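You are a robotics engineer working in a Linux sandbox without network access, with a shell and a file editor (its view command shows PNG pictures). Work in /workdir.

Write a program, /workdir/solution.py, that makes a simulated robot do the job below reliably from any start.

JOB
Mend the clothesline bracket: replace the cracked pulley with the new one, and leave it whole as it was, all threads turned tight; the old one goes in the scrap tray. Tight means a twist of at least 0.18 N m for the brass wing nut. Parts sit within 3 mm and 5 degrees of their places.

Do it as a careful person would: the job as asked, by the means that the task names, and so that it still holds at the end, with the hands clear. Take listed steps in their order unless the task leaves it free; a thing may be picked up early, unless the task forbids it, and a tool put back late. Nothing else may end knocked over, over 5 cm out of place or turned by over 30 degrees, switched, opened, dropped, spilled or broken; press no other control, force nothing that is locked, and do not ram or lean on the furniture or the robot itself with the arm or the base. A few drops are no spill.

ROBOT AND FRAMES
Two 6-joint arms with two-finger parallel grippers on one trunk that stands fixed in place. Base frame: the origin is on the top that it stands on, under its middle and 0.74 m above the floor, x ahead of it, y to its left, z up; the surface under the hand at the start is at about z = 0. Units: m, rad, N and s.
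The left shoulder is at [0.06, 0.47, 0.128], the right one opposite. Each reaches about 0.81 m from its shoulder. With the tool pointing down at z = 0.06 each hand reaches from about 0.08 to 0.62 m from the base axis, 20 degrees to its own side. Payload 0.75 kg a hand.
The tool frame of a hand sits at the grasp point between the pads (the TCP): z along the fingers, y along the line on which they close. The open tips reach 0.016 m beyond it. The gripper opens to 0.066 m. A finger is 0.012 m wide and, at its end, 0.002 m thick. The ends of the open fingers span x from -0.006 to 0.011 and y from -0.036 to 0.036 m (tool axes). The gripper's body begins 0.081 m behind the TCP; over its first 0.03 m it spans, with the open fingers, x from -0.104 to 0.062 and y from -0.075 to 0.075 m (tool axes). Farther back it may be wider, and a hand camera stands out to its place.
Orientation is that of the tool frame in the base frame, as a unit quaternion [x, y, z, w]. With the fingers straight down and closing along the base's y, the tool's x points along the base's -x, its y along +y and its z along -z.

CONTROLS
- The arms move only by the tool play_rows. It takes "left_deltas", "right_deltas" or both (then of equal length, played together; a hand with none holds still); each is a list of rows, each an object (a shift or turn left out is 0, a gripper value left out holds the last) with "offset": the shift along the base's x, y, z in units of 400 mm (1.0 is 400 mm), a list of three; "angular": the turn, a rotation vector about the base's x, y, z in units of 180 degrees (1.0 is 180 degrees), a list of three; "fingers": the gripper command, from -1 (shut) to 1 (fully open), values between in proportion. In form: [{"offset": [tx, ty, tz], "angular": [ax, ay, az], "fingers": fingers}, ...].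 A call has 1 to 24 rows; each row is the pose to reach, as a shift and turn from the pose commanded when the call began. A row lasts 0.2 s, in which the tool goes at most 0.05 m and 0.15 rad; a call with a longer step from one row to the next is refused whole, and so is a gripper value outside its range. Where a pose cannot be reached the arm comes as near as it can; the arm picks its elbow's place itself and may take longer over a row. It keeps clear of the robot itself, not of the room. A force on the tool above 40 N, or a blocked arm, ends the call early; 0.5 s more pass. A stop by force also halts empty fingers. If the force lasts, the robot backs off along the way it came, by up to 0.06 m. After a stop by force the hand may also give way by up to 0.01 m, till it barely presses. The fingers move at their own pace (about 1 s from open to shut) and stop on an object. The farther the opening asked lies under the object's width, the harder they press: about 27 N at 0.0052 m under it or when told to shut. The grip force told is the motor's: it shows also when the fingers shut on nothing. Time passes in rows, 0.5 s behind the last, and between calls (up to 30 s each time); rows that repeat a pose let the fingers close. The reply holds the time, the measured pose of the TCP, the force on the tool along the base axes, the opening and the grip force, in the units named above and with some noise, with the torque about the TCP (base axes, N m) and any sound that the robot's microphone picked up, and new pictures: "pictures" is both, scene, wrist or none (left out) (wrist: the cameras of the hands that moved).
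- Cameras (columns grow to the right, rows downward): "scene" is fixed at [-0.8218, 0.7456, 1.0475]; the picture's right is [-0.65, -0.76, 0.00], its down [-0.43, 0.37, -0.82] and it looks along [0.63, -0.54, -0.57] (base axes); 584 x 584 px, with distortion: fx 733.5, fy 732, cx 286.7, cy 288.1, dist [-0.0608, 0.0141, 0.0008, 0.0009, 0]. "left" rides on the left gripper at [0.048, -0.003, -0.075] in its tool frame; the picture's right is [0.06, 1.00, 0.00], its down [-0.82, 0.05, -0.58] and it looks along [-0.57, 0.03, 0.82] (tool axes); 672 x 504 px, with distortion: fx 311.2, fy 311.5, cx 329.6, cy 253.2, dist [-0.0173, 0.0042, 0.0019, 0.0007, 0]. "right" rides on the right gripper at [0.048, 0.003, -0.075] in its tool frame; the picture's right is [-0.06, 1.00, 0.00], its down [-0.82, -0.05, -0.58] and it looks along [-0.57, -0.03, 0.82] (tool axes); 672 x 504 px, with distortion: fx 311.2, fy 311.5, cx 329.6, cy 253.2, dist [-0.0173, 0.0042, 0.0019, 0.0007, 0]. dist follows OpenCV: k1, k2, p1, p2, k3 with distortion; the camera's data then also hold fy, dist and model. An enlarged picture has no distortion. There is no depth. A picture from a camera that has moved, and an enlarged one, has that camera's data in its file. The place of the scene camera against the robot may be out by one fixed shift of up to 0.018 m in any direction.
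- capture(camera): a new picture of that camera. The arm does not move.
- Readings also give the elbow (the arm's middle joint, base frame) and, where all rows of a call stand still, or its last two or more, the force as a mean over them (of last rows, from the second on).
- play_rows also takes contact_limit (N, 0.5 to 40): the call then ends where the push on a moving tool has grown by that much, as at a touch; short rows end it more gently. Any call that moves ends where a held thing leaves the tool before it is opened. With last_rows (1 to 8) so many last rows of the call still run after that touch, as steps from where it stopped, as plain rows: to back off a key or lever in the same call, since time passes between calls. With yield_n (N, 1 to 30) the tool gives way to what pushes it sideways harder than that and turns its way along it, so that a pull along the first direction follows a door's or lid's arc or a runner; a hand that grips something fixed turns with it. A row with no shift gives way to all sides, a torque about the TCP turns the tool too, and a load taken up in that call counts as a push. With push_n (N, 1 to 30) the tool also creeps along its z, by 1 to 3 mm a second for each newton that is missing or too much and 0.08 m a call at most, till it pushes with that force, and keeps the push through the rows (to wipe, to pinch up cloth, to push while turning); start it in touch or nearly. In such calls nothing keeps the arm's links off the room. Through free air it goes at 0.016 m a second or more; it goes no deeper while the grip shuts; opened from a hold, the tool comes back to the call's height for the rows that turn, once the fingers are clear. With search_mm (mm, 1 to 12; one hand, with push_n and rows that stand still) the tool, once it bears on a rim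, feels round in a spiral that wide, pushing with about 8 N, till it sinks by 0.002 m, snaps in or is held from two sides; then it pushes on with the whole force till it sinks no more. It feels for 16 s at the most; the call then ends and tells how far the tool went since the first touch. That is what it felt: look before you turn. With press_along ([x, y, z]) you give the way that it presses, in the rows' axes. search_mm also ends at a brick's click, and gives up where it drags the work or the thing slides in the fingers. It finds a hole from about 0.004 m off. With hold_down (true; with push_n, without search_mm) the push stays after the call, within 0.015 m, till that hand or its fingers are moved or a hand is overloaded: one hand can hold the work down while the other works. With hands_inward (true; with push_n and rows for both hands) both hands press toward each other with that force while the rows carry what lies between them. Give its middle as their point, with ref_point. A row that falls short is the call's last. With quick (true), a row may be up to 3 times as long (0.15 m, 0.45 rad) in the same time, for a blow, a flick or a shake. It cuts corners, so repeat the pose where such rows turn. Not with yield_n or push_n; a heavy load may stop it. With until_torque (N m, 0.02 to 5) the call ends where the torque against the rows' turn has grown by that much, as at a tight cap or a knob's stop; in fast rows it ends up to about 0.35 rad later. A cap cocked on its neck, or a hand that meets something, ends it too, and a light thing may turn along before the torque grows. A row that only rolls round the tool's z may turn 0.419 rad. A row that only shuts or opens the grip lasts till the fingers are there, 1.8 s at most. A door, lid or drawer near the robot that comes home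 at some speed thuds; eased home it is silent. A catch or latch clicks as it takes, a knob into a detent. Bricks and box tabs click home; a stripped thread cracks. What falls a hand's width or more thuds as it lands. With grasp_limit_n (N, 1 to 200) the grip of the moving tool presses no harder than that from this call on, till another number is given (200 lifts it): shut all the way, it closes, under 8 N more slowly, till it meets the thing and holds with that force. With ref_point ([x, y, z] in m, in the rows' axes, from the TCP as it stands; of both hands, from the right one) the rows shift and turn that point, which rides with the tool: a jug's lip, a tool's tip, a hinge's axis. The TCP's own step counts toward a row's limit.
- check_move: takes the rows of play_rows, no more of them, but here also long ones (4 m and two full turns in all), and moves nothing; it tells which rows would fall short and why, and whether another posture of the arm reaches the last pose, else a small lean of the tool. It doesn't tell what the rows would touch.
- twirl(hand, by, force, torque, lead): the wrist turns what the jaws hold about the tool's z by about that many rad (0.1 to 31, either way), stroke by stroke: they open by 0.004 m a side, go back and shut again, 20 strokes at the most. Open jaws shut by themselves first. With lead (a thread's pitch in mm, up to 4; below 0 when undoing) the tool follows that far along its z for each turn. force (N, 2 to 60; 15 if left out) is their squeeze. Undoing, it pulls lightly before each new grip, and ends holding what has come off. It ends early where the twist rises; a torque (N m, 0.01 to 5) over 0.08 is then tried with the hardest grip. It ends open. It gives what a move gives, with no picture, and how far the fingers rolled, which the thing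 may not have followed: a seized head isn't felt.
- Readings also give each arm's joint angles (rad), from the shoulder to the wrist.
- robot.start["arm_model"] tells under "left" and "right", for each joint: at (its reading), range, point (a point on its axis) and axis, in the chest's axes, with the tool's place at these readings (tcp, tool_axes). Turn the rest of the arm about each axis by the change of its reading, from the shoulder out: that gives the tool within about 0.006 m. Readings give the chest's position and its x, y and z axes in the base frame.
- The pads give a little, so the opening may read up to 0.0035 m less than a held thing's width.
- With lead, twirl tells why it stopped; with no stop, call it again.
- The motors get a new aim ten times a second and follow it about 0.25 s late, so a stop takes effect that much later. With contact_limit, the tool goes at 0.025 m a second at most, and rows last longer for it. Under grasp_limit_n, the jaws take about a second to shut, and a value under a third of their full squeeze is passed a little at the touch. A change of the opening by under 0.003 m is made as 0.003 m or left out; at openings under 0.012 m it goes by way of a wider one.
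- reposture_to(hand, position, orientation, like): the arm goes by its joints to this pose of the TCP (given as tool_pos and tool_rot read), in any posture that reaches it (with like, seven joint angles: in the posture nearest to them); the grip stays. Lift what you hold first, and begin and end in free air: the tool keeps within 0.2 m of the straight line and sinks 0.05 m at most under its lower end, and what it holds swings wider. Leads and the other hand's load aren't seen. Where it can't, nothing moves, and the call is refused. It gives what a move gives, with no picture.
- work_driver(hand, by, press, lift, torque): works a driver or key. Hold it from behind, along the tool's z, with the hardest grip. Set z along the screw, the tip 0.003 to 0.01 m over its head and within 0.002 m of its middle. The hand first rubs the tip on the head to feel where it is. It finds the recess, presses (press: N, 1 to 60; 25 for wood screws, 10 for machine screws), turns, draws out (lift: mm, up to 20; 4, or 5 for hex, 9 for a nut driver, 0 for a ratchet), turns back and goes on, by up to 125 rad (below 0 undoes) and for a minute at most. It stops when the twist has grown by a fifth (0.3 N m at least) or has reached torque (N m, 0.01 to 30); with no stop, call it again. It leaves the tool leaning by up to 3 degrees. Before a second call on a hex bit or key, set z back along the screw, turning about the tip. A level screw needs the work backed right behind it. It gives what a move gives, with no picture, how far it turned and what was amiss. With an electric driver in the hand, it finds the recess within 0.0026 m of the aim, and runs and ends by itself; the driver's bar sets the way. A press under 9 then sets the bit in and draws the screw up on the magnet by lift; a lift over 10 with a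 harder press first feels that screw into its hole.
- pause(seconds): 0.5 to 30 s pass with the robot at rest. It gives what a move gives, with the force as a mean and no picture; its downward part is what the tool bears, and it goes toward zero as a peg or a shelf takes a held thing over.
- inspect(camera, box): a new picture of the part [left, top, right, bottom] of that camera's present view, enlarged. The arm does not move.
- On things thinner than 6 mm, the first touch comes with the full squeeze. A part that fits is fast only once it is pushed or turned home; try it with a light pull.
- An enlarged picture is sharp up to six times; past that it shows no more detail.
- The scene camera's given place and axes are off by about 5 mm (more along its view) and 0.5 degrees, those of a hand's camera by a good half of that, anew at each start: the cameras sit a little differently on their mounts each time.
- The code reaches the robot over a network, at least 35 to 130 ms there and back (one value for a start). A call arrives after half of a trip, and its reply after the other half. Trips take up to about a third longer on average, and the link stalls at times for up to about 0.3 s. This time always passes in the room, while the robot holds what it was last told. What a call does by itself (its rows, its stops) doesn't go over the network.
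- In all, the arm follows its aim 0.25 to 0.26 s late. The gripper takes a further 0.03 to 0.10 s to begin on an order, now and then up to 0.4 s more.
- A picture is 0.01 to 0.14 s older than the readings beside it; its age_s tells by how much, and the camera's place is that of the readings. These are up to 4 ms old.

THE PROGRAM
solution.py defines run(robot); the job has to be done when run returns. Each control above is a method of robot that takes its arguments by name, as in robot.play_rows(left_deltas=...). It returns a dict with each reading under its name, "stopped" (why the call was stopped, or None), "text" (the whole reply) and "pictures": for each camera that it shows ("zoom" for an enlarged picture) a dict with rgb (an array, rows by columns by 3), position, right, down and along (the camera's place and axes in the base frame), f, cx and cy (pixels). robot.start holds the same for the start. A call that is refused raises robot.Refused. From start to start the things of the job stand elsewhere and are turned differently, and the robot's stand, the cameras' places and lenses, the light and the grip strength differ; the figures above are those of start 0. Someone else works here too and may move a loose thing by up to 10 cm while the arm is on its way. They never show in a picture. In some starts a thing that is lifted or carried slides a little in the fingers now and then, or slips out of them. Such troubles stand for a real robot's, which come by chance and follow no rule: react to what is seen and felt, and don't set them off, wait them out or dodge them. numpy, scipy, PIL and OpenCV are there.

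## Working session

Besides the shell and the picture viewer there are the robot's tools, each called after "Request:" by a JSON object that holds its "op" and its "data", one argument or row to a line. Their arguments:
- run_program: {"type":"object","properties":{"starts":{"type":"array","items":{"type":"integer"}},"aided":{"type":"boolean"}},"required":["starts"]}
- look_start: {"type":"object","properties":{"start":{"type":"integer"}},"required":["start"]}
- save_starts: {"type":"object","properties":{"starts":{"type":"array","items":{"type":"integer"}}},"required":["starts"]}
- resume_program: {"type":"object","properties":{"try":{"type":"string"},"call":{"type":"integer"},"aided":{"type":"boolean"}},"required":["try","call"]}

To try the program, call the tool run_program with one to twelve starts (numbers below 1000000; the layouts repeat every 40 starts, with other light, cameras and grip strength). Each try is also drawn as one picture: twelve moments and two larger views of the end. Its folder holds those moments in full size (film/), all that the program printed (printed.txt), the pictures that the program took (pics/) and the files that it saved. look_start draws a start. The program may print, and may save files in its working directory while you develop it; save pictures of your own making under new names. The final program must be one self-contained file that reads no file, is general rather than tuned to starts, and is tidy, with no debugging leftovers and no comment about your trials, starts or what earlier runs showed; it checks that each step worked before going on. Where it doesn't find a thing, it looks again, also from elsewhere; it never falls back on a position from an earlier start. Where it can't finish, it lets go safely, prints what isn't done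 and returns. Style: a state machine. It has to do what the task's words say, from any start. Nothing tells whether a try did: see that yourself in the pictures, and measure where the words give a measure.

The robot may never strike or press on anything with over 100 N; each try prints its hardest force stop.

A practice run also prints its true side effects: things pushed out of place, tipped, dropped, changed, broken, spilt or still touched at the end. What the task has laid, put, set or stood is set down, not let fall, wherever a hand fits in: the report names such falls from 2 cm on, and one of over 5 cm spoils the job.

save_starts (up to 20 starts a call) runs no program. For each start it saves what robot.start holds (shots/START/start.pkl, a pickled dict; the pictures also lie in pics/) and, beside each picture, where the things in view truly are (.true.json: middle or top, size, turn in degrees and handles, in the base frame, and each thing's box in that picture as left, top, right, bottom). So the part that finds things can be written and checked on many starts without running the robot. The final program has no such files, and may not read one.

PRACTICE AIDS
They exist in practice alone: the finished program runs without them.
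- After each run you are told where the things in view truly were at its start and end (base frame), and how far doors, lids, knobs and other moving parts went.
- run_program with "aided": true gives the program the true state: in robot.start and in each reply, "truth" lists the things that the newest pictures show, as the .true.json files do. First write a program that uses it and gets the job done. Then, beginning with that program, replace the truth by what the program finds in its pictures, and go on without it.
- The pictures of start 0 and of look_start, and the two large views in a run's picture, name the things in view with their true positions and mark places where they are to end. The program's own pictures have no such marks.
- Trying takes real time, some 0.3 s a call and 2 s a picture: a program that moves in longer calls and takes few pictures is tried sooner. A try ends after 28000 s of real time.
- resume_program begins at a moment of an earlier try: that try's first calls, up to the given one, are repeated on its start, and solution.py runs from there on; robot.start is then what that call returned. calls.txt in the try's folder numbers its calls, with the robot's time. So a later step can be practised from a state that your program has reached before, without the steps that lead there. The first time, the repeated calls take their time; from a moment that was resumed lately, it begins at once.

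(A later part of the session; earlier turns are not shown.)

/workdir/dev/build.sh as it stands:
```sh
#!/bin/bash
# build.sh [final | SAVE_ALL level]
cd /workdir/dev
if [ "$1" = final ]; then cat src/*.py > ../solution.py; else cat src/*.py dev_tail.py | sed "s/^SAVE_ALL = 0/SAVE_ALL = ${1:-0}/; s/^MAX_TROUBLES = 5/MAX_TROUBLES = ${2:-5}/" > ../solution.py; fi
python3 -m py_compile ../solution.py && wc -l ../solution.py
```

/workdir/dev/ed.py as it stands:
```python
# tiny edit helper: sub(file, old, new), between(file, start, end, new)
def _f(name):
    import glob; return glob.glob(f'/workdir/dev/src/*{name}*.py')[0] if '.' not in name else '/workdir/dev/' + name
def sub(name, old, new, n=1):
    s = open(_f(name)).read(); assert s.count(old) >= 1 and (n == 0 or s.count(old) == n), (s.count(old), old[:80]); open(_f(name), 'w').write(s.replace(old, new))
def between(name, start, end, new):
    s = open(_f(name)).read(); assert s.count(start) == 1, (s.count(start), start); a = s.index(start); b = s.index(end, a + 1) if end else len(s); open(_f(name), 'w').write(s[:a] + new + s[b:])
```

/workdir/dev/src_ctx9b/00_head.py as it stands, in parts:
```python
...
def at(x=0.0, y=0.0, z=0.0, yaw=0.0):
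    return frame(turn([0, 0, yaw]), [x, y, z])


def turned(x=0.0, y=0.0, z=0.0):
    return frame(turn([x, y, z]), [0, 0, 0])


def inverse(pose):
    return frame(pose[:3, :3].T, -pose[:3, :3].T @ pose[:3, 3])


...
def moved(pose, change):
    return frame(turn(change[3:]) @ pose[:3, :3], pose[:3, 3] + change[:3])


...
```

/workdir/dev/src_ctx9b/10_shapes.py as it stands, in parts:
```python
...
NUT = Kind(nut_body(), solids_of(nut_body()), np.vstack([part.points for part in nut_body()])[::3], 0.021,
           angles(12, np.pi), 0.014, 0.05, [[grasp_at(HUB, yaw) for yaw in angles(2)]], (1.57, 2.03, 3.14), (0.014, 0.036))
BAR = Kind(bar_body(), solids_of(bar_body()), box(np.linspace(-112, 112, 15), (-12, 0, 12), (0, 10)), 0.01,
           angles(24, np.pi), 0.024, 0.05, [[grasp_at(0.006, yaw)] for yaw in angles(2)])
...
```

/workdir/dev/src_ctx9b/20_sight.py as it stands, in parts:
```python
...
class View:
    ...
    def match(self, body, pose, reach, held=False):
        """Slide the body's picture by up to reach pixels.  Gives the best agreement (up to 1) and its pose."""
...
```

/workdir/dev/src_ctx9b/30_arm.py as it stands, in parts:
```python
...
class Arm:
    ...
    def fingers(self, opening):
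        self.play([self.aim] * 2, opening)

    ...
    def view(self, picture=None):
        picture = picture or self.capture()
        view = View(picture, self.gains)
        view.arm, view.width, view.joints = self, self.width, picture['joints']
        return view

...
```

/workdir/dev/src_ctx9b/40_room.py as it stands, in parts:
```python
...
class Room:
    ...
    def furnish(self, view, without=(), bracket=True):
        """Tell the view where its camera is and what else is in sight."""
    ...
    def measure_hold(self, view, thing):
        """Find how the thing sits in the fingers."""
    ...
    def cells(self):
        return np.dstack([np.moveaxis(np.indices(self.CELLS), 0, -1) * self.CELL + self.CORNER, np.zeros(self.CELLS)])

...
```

View /tmp/m.jpg

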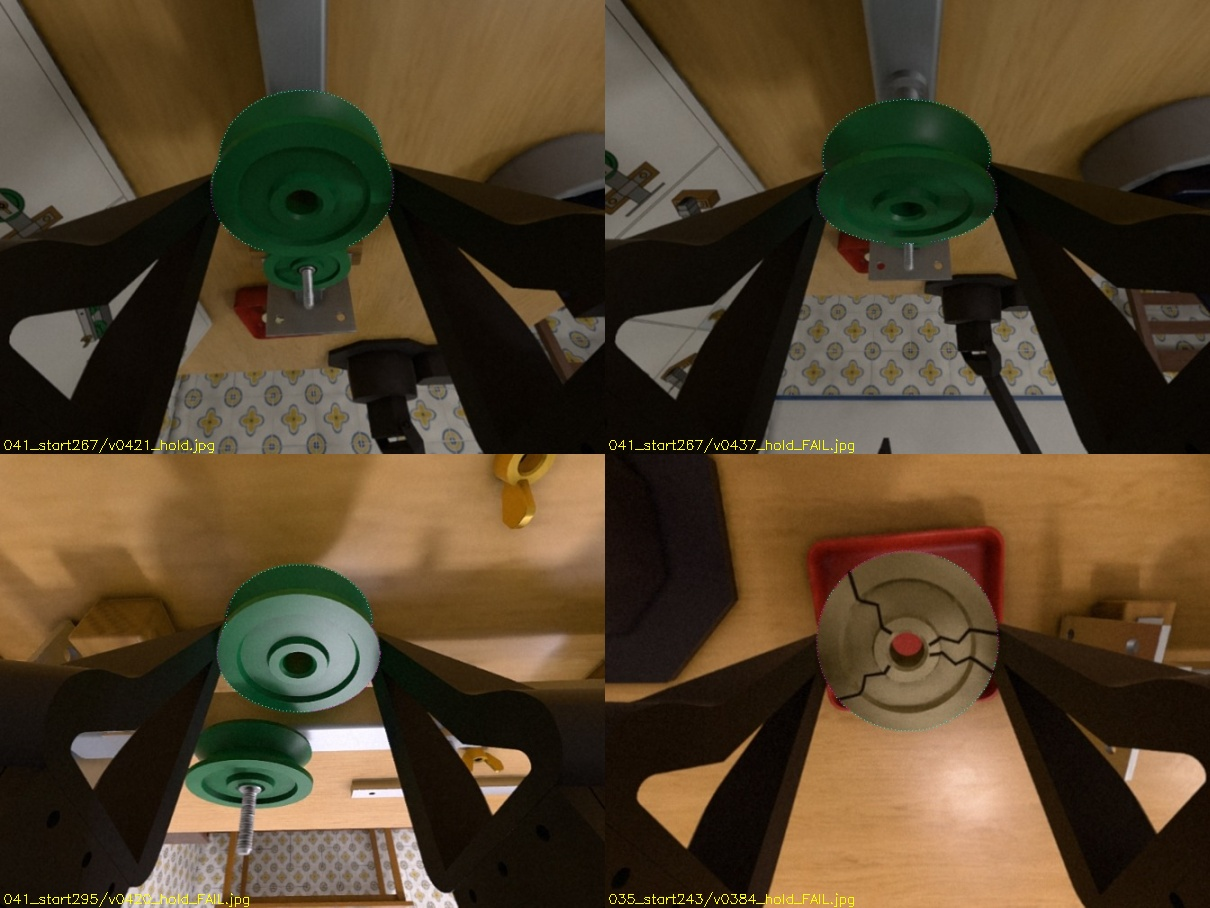

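```bash
cd /workdir/dev; cat > e20.py <<'E'
from ed import *
between('40_room', "    def measure_hold(", "    def cells(", '''    def measure_hold(self, view, thing):
        """Find how the thing sits in the fingers.  It may have swung round between their pads."""
        self.furnish(view, [thing])
        spread = np.diag([0.004, 0.0007, 0.004, 0.02, 0.15, 0.3 if thing.kind is NUT else 0.03])
        pad, best, found = at(z=0.012), 0.55, None
        for tilt in (0, -0.35, 0.35, -0.7, 0.7):
            guess = pad @ turned(y=tilt) @ inverse(pad) @ thing.in_hand
            start = view.match(thing.kind.body, view.tool @ guess, 30, True)[1] if thing.kind is not BAR else None
            fit = view.fit(thing.kind.body, lambda x: view.tool @ moved(guess, x), spread, start, True, (14, 8, 5, 3, 2))
            if fit.support > best and fit.edges > 25:
                best, found = fit.support, moved(guess, fit.values)
            if best > 0.65:
                break
        if found is not None:
            thing.in_hand = found
        return found is not None

''')
E
python3 e20.py; ./build.sh 1 8
```

```text
1774 ../solution.py
```

Request:
{"op": "run_program", "data": {
  "starts": [268,269,271,272,273,275,277,278,279,282,284,296]
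}}

```text
start 268: the program ran to its end; ended at 1728 s after 870 calls; force stops 0; side effects: none; picture: runs/042_start268/film.png
truly, at the start (base frame, m): pulley middle [0.195, -0.015, 0.068], turned -90.0 degrees; pulley middle [0.317, -0.228, 0.009], turned 140.0 degrees; pulley middle [0.195, -0.195, 0.068], turned -90.0 degrees; keeper bar middle [0.195, -0.105, 0.083], turned -90.0 degrees; brass wing nut middle [0.195, -0.015, 0.099], turned -90.0 degrees; brass wing nut middle [0.195, -0.195, 0.099], turned -90.0 degrees; cracked pulley middle [0.195, -0.105, 0.068], turned -90.0 degrees; scrap tray top [0.23, 0.195, 0.004], turned -86.0 degrees; scrap tray middle [0.23, 0.195, 0.014], turned -86.0 degrees; leaflet middle [0.54, -0.093, 0.133], turned -78.0 degrees
truly, at the end (base frame, m): pulley middle [0.195, -0.015, 0.068], turned -90.0 degrees; pulley middle [0.195, -0.105, 0.068], turned 47.0 degrees; pulley middle [0.195, -0.195, 0.068], turned -90.0 degrees; keeper bar middle [0.196, -0.105, 0.083], turned -90.0 degrees; brass wing nut middle [0.195, -0.015, 0.099], turned 52.0 degrees; brass wing nut middle [0.195, -0.195, 0.099], turned 53.0 degrees; cracked pulley middle [0.23, 0.197, 0.013], turned -176.0 degrees; scrap tray top [0.23, 0.195, 0.004], turned -86.0 degrees; scrap tray middle [0.23, 0.195, 0.014], turned -86.0 degrees
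531 mount: the right hand cannot reach [ 0.197 -0.021  0.128]
870 Done: the bracket is mended.
calls 870 time 1727.7

start 269: the program ran to its end; ended at 1872 s after 898 calls; force stops 0; side effects: none; picture: runs/042_start269/film.png
truly, at the start (base frame, m): pulley middle [0.195, -0.015, 0.068], turned -90.0 degrees; pulley middle [0.152, -0.345, 0.009], turned -13.0 degrees; pulley middle [0.195, -0.195, 0.068], turned -90.0 degrees; keeper bar middle [0.195, -0.105, 0.083], turned -90.0 degrees; brass wing nut middle [0.195, -0.015, 0.099], turned -90.0 degrees; brass wing nut middle [0.195, -0.195, 0.099], turned -90.0 degrees; cracked pulley middle [0.195, -0.105, 0.068], turned -90.0 degrees; scrap tray top [0.23, 0.195, 0.004], turned -86.0 degrees; leaflet middle [0.457, -0.045, 0.133], turned -102.0 degrees; scrap tray middle [0.23, 0.195, 0.014], turned -86.0 degrees
truly, at the end (base frame, m): pulley middle [0.195, -0.015, 0.068], turned -90.0 degrees; pulley middle [0.195, -0.105, 0.068], turned -151.0 degrees; pulley middle [0.195, -0.195, 0.068], turned -90.0 degrees; keeper bar middle [0.196, -0.105, 0.083], turned -90.0 degrees; brass wing nut middle [0.195, -0.015, 0.099], turned -143.0 degrees; brass wing nut middle [0.195, -0.195, 0.099], turned 54.0 degrees; cracked pulley middle [0.229, 0.199, 0.013], turned -175.0 degrees; scrap tray top [0.229, 0.199, 0.004], turned -86.0 degrees; scrap tray middle [0.229, 0.199, 0.014], turned -86.0 degrees
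446 mount: the keeper bar is not where it was
898 Done: the bracket is mended.
calls 898 time 1871.5

start 271: the program ran to its end; ended at 1689 s after 834 calls; force stops 0; side effects: none; picture: runs/042_start271/film.png
truly, at the start (base frame, m): pulley middle [0.195, -0.015, 0.068], turned -90.0 degrees; pulley middle [0.297, -0.059, 0.009], turned -90.0 degrees; pulley middle [0.195, -0.195, 0.068], turned -90.0 degrees; keeper bar middle [0.195, -0.105, 0.083], turned -90.0 degrees; brass wing nut middle [0.195, -0.015, 0.099], turned -90.0 degrees; brass wing nut middle [0.195, -0.195, 0.099], turned -90.0 degrees; cracked pulley middle [0.195, -0.105, 0.068], turned -90.0 degrees; scrap tray top [0.23, 0.195, 0.004], turned -86.0 degrees; leaflet middle [0.526, -0.066, 0.133], turned -72.0 degrees; scrap tray middle [0.23, 0.195, 0.014], turned -86.0 degrees
truly, at the end (base frame, m): pulley middle [0.195, -0.015, 0.068], turned -90.0 degrees; pulley middle [0.195, -0.105, 0.068], turned -158.0 degrees; pulley middle [0.195, -0.195, 0.068], turned -90.0 degrees; keeper bar middle [0.195, -0.105, 0.083], turned -90.0 degrees; brass wing nut middle [0.195, -0.015, 0.099], turned -139.0 degrees; brass wing nut middle [0.195, -0.195, 0.099], turned 51.0 degrees; cracked pulley middle [0.227, 0.201, 0.013], turned -175.0 degrees; scrap tray top [0.229, 0.2, 0.004], turned -86.0 degrees; scrap tray middle [0.229, 0.2, 0.014], turned -86.0 degrees
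834 Done: the bracket is mended.
calls 834 time 1689.0

start 272: the program ran to its end; ended at 1685 s after 843 calls; force stops 0; side effects: none; picture: runs/042_start272/film.png
truly, at the start (base frame, m): pulley middle [0.205, 0.065, 0.068], turned 90.0 degrees; pulley middle [0.013, 0.207, 0.009], turned 62.0 degrees; pulley middle [0.205, 0.245, 0.068], turned 90.0 degrees; keeper bar middle [0.205, 0.155, 0.083], turned 90.0 degrees; brass wing nut middle [0.205, 0.065, 0.099], turned 90.0 degrees; brass wing nut middle [0.205, 0.245, 0.099], turned 90.0 degrees; cracked pulley middle [0.205, 0.155, 0.068], turned 90.0 degrees; scrap tray top [0.17, -0.145, 0.004], turned 94.0 degrees
truly, at the end (base frame, m): pulley middle [0.205, 0.065, 0.068], turned 90.0 degrees; pulley middle [0.205, 0.155, 0.068], turned 108.0 degrees; pulley middle [0.205, 0.245, 0.068], turned 90.0 degrees; keeper bar middle [0.204, 0.156, 0.083], turned 90.0 degrees; brass wing nut middle [0.205, 0.065, 0.099], turned 38.0 degrees; brass wing nut middle [0.205, 0.245, 0.099], turned -128.0 degrees; cracked pulley middle [0.172, -0.151, 0.013], turned 4.0 degrees; scrap tray top [0.17, -0.15, 0.004], turned 94.0 degrees; scrap tray middle [0.17, -0.15, 0.014], turned 94.0 degrees
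843 Done: the bracket is mended.
calls 843 time 1684.6

start 273: the program ran to its end; ended at 1805 s after 862 calls; force stops 0; side effects: none; picture: runs/042_start273/film.png
truly, at the start (base frame, m): pulley middle [0.295, -0.015, 0.068], turned -90.0 degrees; pulley middle [0.214, -0.373, 0.009], turned 157.0 degrees; pulley middle [0.295, -0.195, 0.068], turned -90.0 degrees; keeper bar middle [0.295, -0.105, 0.083], turned -90.0 degrees; brass wing nut middle [0.295, -0.015, 0.099], turned -90.0 degrees; brass wing nut middle [0.295, -0.195, 0.099], turned -90.0 degrees; cracked pulley middle [0.295, -0.105, 0.068], turned -90.0 degrees; scrap tray top [0.33, 0.195, 0.004], turned -86.0 degrees; scrap tray middle [0.33, 0.195, 0.014], turned -86.0 degrees; leaflet middle [0.628, -0.004, 0.133], turned -81.0 degrees
truly, at the end (base frame, m): pulley middle [0.295, -0.015, 0.068], turned -90.0 degrees; pulley middle [0.295, -0.105, 0.068], turned 47.0 degrees; pulley middle [0.295, -0.195, 0.068], turned -90.0 degrees; keeper bar middle [0.295, -0.105, 0.083], turned -90.0 degrees; brass wing nut middle [0.295, -0.015, 0.099], turned 39.0 degrees; brass wing nut middle [0.295, -0.195, 0.099], turned 47.0 degrees; cracked pulley middle [0.331, 0.202, 0.013], turned 4.0 degrees; scrap tray top [0.33, 0.198, 0.004], turned -86.0 degrees; scrap tray middle [0.33, 0.198, 0.014], turned -86.0 degrees
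862 Done: the bracket is mended.
calls 862 time 1805.2

start 275: the program ran to its end; ended at 1740 s after 869 calls; force stops 0; side effects: none; picture: runs/042_start275/film.png
truly, at the start (base frame, m): pulley middle [0.295, -0.015, 0.068], turned -90.0 degrees; pulley middle [0.188, 0.025, 0.009], turned 173.0 degrees; pulley middle [0.295, -0.195, 0.068], turned -90.0 degrees; keeper bar middle [0.295, -0.105, 0.083], turned -90.0 degrees; brass wing nut middle [0.295, -0.015, 0.099], turned -90.0 degrees; brass wing nut middle [0.295, -0.195, 0.099], turned -90.0 degrees; cracked pulley middle [0.295, -0.105, 0.068], turned -90.0 degrees; scrap tray top [0.33, 0.195, 0.004], turned -86.0 degrees; scrap tray middle [0.33, 0.195, 0.014], turned -86.0 degrees; leaflet middle [0.59, -0.066, 0.133], turned -103.0 degrees
truly, at the end (base frame, m): pulley middle [0.295, -0.015, 0.068], turned -90.0 degrees; pulley middle [0.295, -0.104, 0.068], turned -139.0 degrees; pulley middle [0.295, -0.195, 0.068], turned -90.0 degrees; keeper bar middle [0.295, -0.106, 0.083], turned -90.0 degrees; brass wing nut middle [0.295, -0.015, 0.099], turned 38.0 degrees; brass wing nut middle [0.295, -0.195, 0.099], turned 49.0 degrees; cracked pulley middle [0.331, 0.198, 0.013], turned 4.0 degrees; scrap tray top [0.33, 0.196, 0.004], turned -86.0 degrees; scrap tray middle [0.33, 0.196, 0.014], turned -86.0 degrees
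869 Done: the bracket is mended.
calls 869 time 1739.8

start 277: the program ran to its end; ended at 1800 s after 875 calls; force stops 0; side effects: none; picture: runs/042_start277/film.png
truly, at the start (base frame, m): pulley middle [0.295, -0.015, 0.068], turned -90.0 degrees; pulley middle [0.11, -0.001, 0.009], turned 149.0 degrees; pulley middle [0.295, -0.195, 0.068], turned -90.0 degrees; keeper bar middle [0.295, -0.105, 0.083], turned -90.0 degrees; brass wing nut middle [0.295, -0.015, 0.099], turned -90.0 degrees; brass wing nut middle [0.295, -0.195, 0.099], turned -90.0 degrees; cracked pulley middle [0.295, -0.105, 0.068], turned -90.0 degrees; scrap tray top [0.33, 0.195, 0.004], turned -86.0 degrees; scrap tray middle [0.33, 0.195, 0.014], turned -86.0 degrees; leaflet middle [0.552, -0.226, 0.133], turned -75.0 degrees
truly, at the end (base frame, m): pulley middle [0.295, -0.015, 0.068], turned -90.0 degrees; pulley middle [0.295, -0.104, 0.068], turned -164.0 degrees; pulley middle [0.295, -0.195, 0.068], turned -90.0 degrees; keeper bar middle [0.295, -0.105, 0.083], turned -90.0 degrees; brass wing nut middle [0.295, -0.015, 0.099], turned 40.0 degrees; brass wing nut middle [0.295, -0.195, 0.099], turned 49.0 degrees; cracked pulley middle [0.331, 0.203, 0.013], turned 5.0 degrees; scrap tray top [0.329, 0.199, 0.004], turned -86.0 degrees; scrap tray middle [0.329, 0.199, 0.014], turned -86.0 degrees; leaflet middle [0.552, -0.226, 0.133], turned -75.0 degrees
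875 Done: the bracket is mended.
calls 875 time 1799.1

start 278: the program ran to its end; ended at 1699 s after 841 calls; force stops 0; side effects: none; picture: runs/042_start278/film.png
truly, at the start (base frame, m): pulley middle [0.195, -0.015, 0.068], turned -90.0 degrees; pulley middle [0.045, -0.296, 0.009], turned 179.0 degrees; pulley middle [0.195, -0.195, 0.068], turned -90.0 degrees; keeper bar middle [0.195, -0.105, 0.083], turned -90.0 degrees; brass wing nut middle [0.195, -0.015, 0.099], turned -90.0 degrees; brass wing nut middle [0.195, -0.195, 0.099], turned -90.0 degrees; cracked pulley middle [0.195, -0.105, 0.068], turned -90.0 degrees; scrap tray top [0.23, 0.195, 0.004], turned -86.0 degrees; scrap tray middle [0.23, 0.195, 0.014], turned -86.0 degrees; leaflet middle [0.478, -0.198, 0.133], turned -80.0 degrees
truly, at the end (base frame, m): pulley middle [0.195, -0.015, 0.068], turned -90.0 degrees; pulley middle [0.195, -0.105, 0.068], turned -138.0 degrees; pulley middle [0.195, -0.195, 0.068], turned -90.0 degrees; keeper bar middle [0.196, -0.106, 0.083], turned -90.0 degrees; brass wing nut middle [0.195, -0.015, 0.099], turned -129.0 degrees; brass wing nut middle [0.195, -0.195, 0.099], turned 36.0 degrees; cracked pulley middle [0.233, 0.198, 0.013], turned -175.0 degrees; scrap tray top [0.23, 0.195, 0.004], turned -86.0 degrees; scrap tray middle [0.23, 0.195, 0.014], turned -86.0 degrees; leaflet middle [0.478, -0.198, 0.133], turned -80.0 degrees
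841 Done: the bracket is mended.
calls 841 time 1699.1

start 279: the program ran to its end; ended at 1764 s after 877 calls; force stops 0; side effects: none; picture: runs/042_start279/film.png
truly, at the start (base frame, m): pulley middle [0.195, -0.015, 0.068], turned -90.0 degrees; pulley middle [0.052, -0.305, 0.009], turned 56.0 degrees; pulley middle [0.195, -0.195, 0.068], turned -90.0 degrees; keeper bar middle [0.195, -0.105, 0.083], turned -90.0 degrees; brass wing nut middle [0.195, -0.015, 0.099], turned -90.0 degrees; brass wing nut middle [0.195, -0.195, 0.099], turned -90.0 degrees; cracked pulley middle [0.195, -0.105, 0.068], turned -90.0 degrees; scrap tray top [0.23, 0.195, 0.004], turned -86.0 degrees; scrap tray middle [0.23, 0.195, 0.014], turned -86.0 degrees; leaflet middle [0.54, -0.059, 0.133], turned -101.0 degrees
truly, at the end (base frame, m): pulley middle [0.195, -0.015, 0.068], turned -90.0 degrees; pulley middle [0.195, -0.105, 0.068], turned 55.0 degrees; pulley middle [0.195, -0.195, 0.068], turned -90.0 degrees; keeper bar middle [0.196, -0.106, 0.083], turned -90.0 degrees; brass wing nut middle [0.195, -0.015, 0.099], turned -142.0 degrees; brass wing nut middle [0.195, -0.195, 0.099], turned 50.0 degrees; cracked pulley middle [0.227, 0.201, 0.013], turned -175.0 degrees; scrap tray top [0.23, 0.195, 0.004], turned -86.0 degrees; scrap tray middle [0.23, 0.195, 0.014], turned -86.0 degrees
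877 Done: the bracket is mended.
calls 877 time 1763.4

start 282: the program ran to its end; ended at 1963 s after 921 calls; force stops 0; side effects: none; picture: runs/042_start282/film.png
truly, at the start (base frame, m): pulley middle [0.195, -0.015, 0.068], turned -90.0 degrees; pulley middle [0.179, -0.377, 0.009], turned 133.0 degrees; pulley middle [0.195, -0.195, 0.068], turned -90.0 degrees; keeper bar middle [0.195, -0.105, 0.083], turned -90.0 degrees; brass wing nut middle [0.195, -0.015, 0.099], turned -90.0 degrees; brass wing nut middle [0.195, -0.195, 0.099], turned -90.0 degrees; cracked pulley middle [0.195, -0.105, 0.068], turned -90.0 degrees; scrap tray top [0.23, 0.195, 0.004], turned -86.0 degrees; leaflet middle [0.419, -0.163, 0.133], turned -83.0 degrees; scrap tray middle [0.23, 0.195, 0.014], turned -86.0 degrees
truly, at the end (base frame, m): pulley middle [0.195, -0.015, 0.068], turned -90.0 degrees; pulley middle [0.195, -0.104, 0.068], turned 2.0 degrees; pulley middle [0.195, -0.195, 0.068], turned -90.0 degrees; keeper bar middle [0.195, -0.106, 0.083], turned -90.0 degrees; brass wing nut middle [0.195, -0.015, 0.099], turned 53.0 degrees; brass wing nut middle [0.195, -0.195, 0.099], turned 50.0 degrees; cracked pulley middle [0.229, 0.197, 0.013], turned -176.0 degrees; scrap tray top [0.23, 0.195, 0.004], turned -86.0 degrees; scrap tray middle [0.23, 0.195, 0.014], turned -86.0 degrees; leaflet middle [0.419, -0.163, 0.133], turned -83.0 degrees
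921 Done: the bracket is mended.
calls 921 time 1962.4

start 284: the program ran to its end; ended at 1776 s after 848 calls; force stops 0; side effects: none; picture: runs/042_start284/film.png
truly, at the start (base frame, m): pulley middle [0.105, -0.035, 0.068], turned 90.0 degrees; pulley middle [0.22, 0.351, 0.009], turned -81.0 degrees; pulley middle [0.105, 0.145, 0.068], turned 90.0 degrees; keeper bar middle [0.105, 0.055, 0.083], turned 90.0 degrees; brass wing nut middle [0.105, -0.035, 0.099], turned 90.0 degrees; brass wing nut middle [0.105, 0.145, 0.099], turned 90.0 degrees; cracked pulley middle [0.105, 0.055, 0.068], turned 90.0 degrees; scrap tray top [0.07, -0.245, 0.004], turned 94.0 degrees; scrap tray middle [0.07, -0.245, 0.014], turned 94.0 degrees
truly, at the end (base frame, m): pulley middle [0.105, -0.035, 0.068], turned 90.0 degrees; pulley middle [0.105, 0.055, 0.068], turned 98.0 degrees; pulley middle [0.105, 0.145, 0.068], turned 90.0 degrees; keeper bar middle [0.104, 0.056, 0.083], turned 90.0 degrees; brass wing nut middle [0.105, -0.035, 0.099], turned 53.0 degrees; brass wing nut middle [0.105, 0.145, 0.099], turned -129.0 degrees; cracked pulley middle [0.073, -0.25, 0.013], turned 162.0 degrees; scrap tray top [0.07, -0.249, 0.004], turned 94.0 degrees; scrap tray middle [0.07, -0.249, 0.014], turned 94.0 degrees
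848 Done: the bracket is mended.
calls 848 time 1775.6

start 296: the program ran to its end; ended at 1872 s after 922 calls; force stops 0; side effects: none; picture: runs/042_start296/film.png
truly, at the start (base frame, m): pulley middle [0.195, -0.015, 0.068], turned -90.0 degrees; pulley middle [0.247, -0.374, 0.009], turned 115.0 degrees; pulley middle [0.195, -0.195, 0.068], turned -90.0 degrees; keeper bar middle [0.195, -0.105, 0.083], turned -90.0 degrees; brass wing nut middle [0.195, -0.015, 0.099], turned -90.0 degrees; brass wing nut middle [0.195, -0.195, 0.099], turned -90.0 degrees; cracked pulley middle [0.195, -0.105, 0.068], turned -90.0 degrees; scrap tray top [0.23, 0.195, 0.004], turned -86.0 degrees; leaflet middle [0.435, -0.107, 0.133], turned -87.0 degrees; scrap tray middle [0.23, 0.195, 0.014], turned -86.0 degrees
truly, at the end (base frame, m): pulley middle [0.195, -0.015, 0.068], turned -90.0 degrees; pulley middle [0.195, -0.105, 0.068], turned 25.0 degrees; pulley middle [0.195, -0.195, 0.068], turned -90.0 degrees; keeper bar middle [0.195, -0.105, 0.083], turned -90.0 degrees; brass wing nut middle [0.195, -0.015, 0.099], turned -124.0 degrees; brass wing nut middle [0.195, -0.195, 0.099], turned 55.0 degrees; cracked pulley middle [0.232, 0.196, 0.013], turned -175.0 degrees; scrap tray top [0.23, 0.195, 0.004], turned -86.0 degrees; scrap tray middle [0.23, 0.195, 0.014], turned -86.0 degrees; leaflet middle [0.448, -0.103, 0.133], turned -84.0 degrees
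922 Done: the bracket is mended.
calls 922 time 1871.7
```

```bash
cd /workdir/dev; ls; cat build.sh; wc -l src/*.py; ls /workdir; ls /workdir/runs | tail -30
```

```text
a0.py
a1.py
am0.py
br0.py
build.sh
cal0.py
col0.py
col1.py
crops.py
dev_drop.py
dev_drop2.py
dev_tail.py
e1.py
e10.py
e11.py
e12.py
e13.py
e14.py
e15.py
e16.py
e17.py
e18.py
e19.py
e2.py
e20.py
e3.py
e4.py
e5.py
e6.py
e7.py
e8.py
e9.py
ed.py
exp_a.py
fing.py
fr0.py
gains.pkl
kin0.py
last.sh
m0.py
m1.py
mkdrop.sh
mont.py
mounts.pkl
poses.pkl
r1.py
r2.py
rec.py
scan.py
src
src_ctx4
src_ctx6a
src_ctx7a
src_ctx8a
src_ctx9a
src_ctx9b
sup.py
t1.py
t10.py
t11.py
t12.py
t13.py
t14.py
t15.py
t16.py
t17.py
t18.py
t19.py
t2.py
t20.py
t3.py
t4.py
t5.py
t6.py
t7.py
t8.py
t9.py
tight.py
tv.py
vis0.py
xlib.py
#!/bin/bash
# build.sh [final | SAVE_ALL level]
cd /workdir/dev
if [ "$1" = final ]; then cat src/*.py > ../solution.py; else cat src/*.py dev_tail.py | sed "s/^SAVE_ALL = 0/SAVE_ALL = ${1:-0}/; s/^MAX_TROUBLES = 5/MAX_TROUBLES = ${2:-5}/" > ../solution.py; fi
python3 -m py_compile ../solution.py && wc -l ../solution.py
   96 src/00_head.py
  131 src/10_shapes.py
  216 src/20_sight.py
  225 src/30_arm.py
  281 src/40_room.py
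  204 src/50_plan.py
  504 src/60_job.py
 1657 total
__pycache__
dev
pics
runs
shots
solution.py
start0
040_start257
040_start258
040_start259
040_start260
040_start261
040_start262
041_start263
041_start264
041_start265
041_start266
041_start267
041_start270
041_start274
041_start276
041_start293
041_start295
041_start301
041_start302
042_start268
042_start269
042_start271
042_start272
042_start273
042_start275
042_start277
042_start278
042_start279
042_start282
042_start284
042_start296
```

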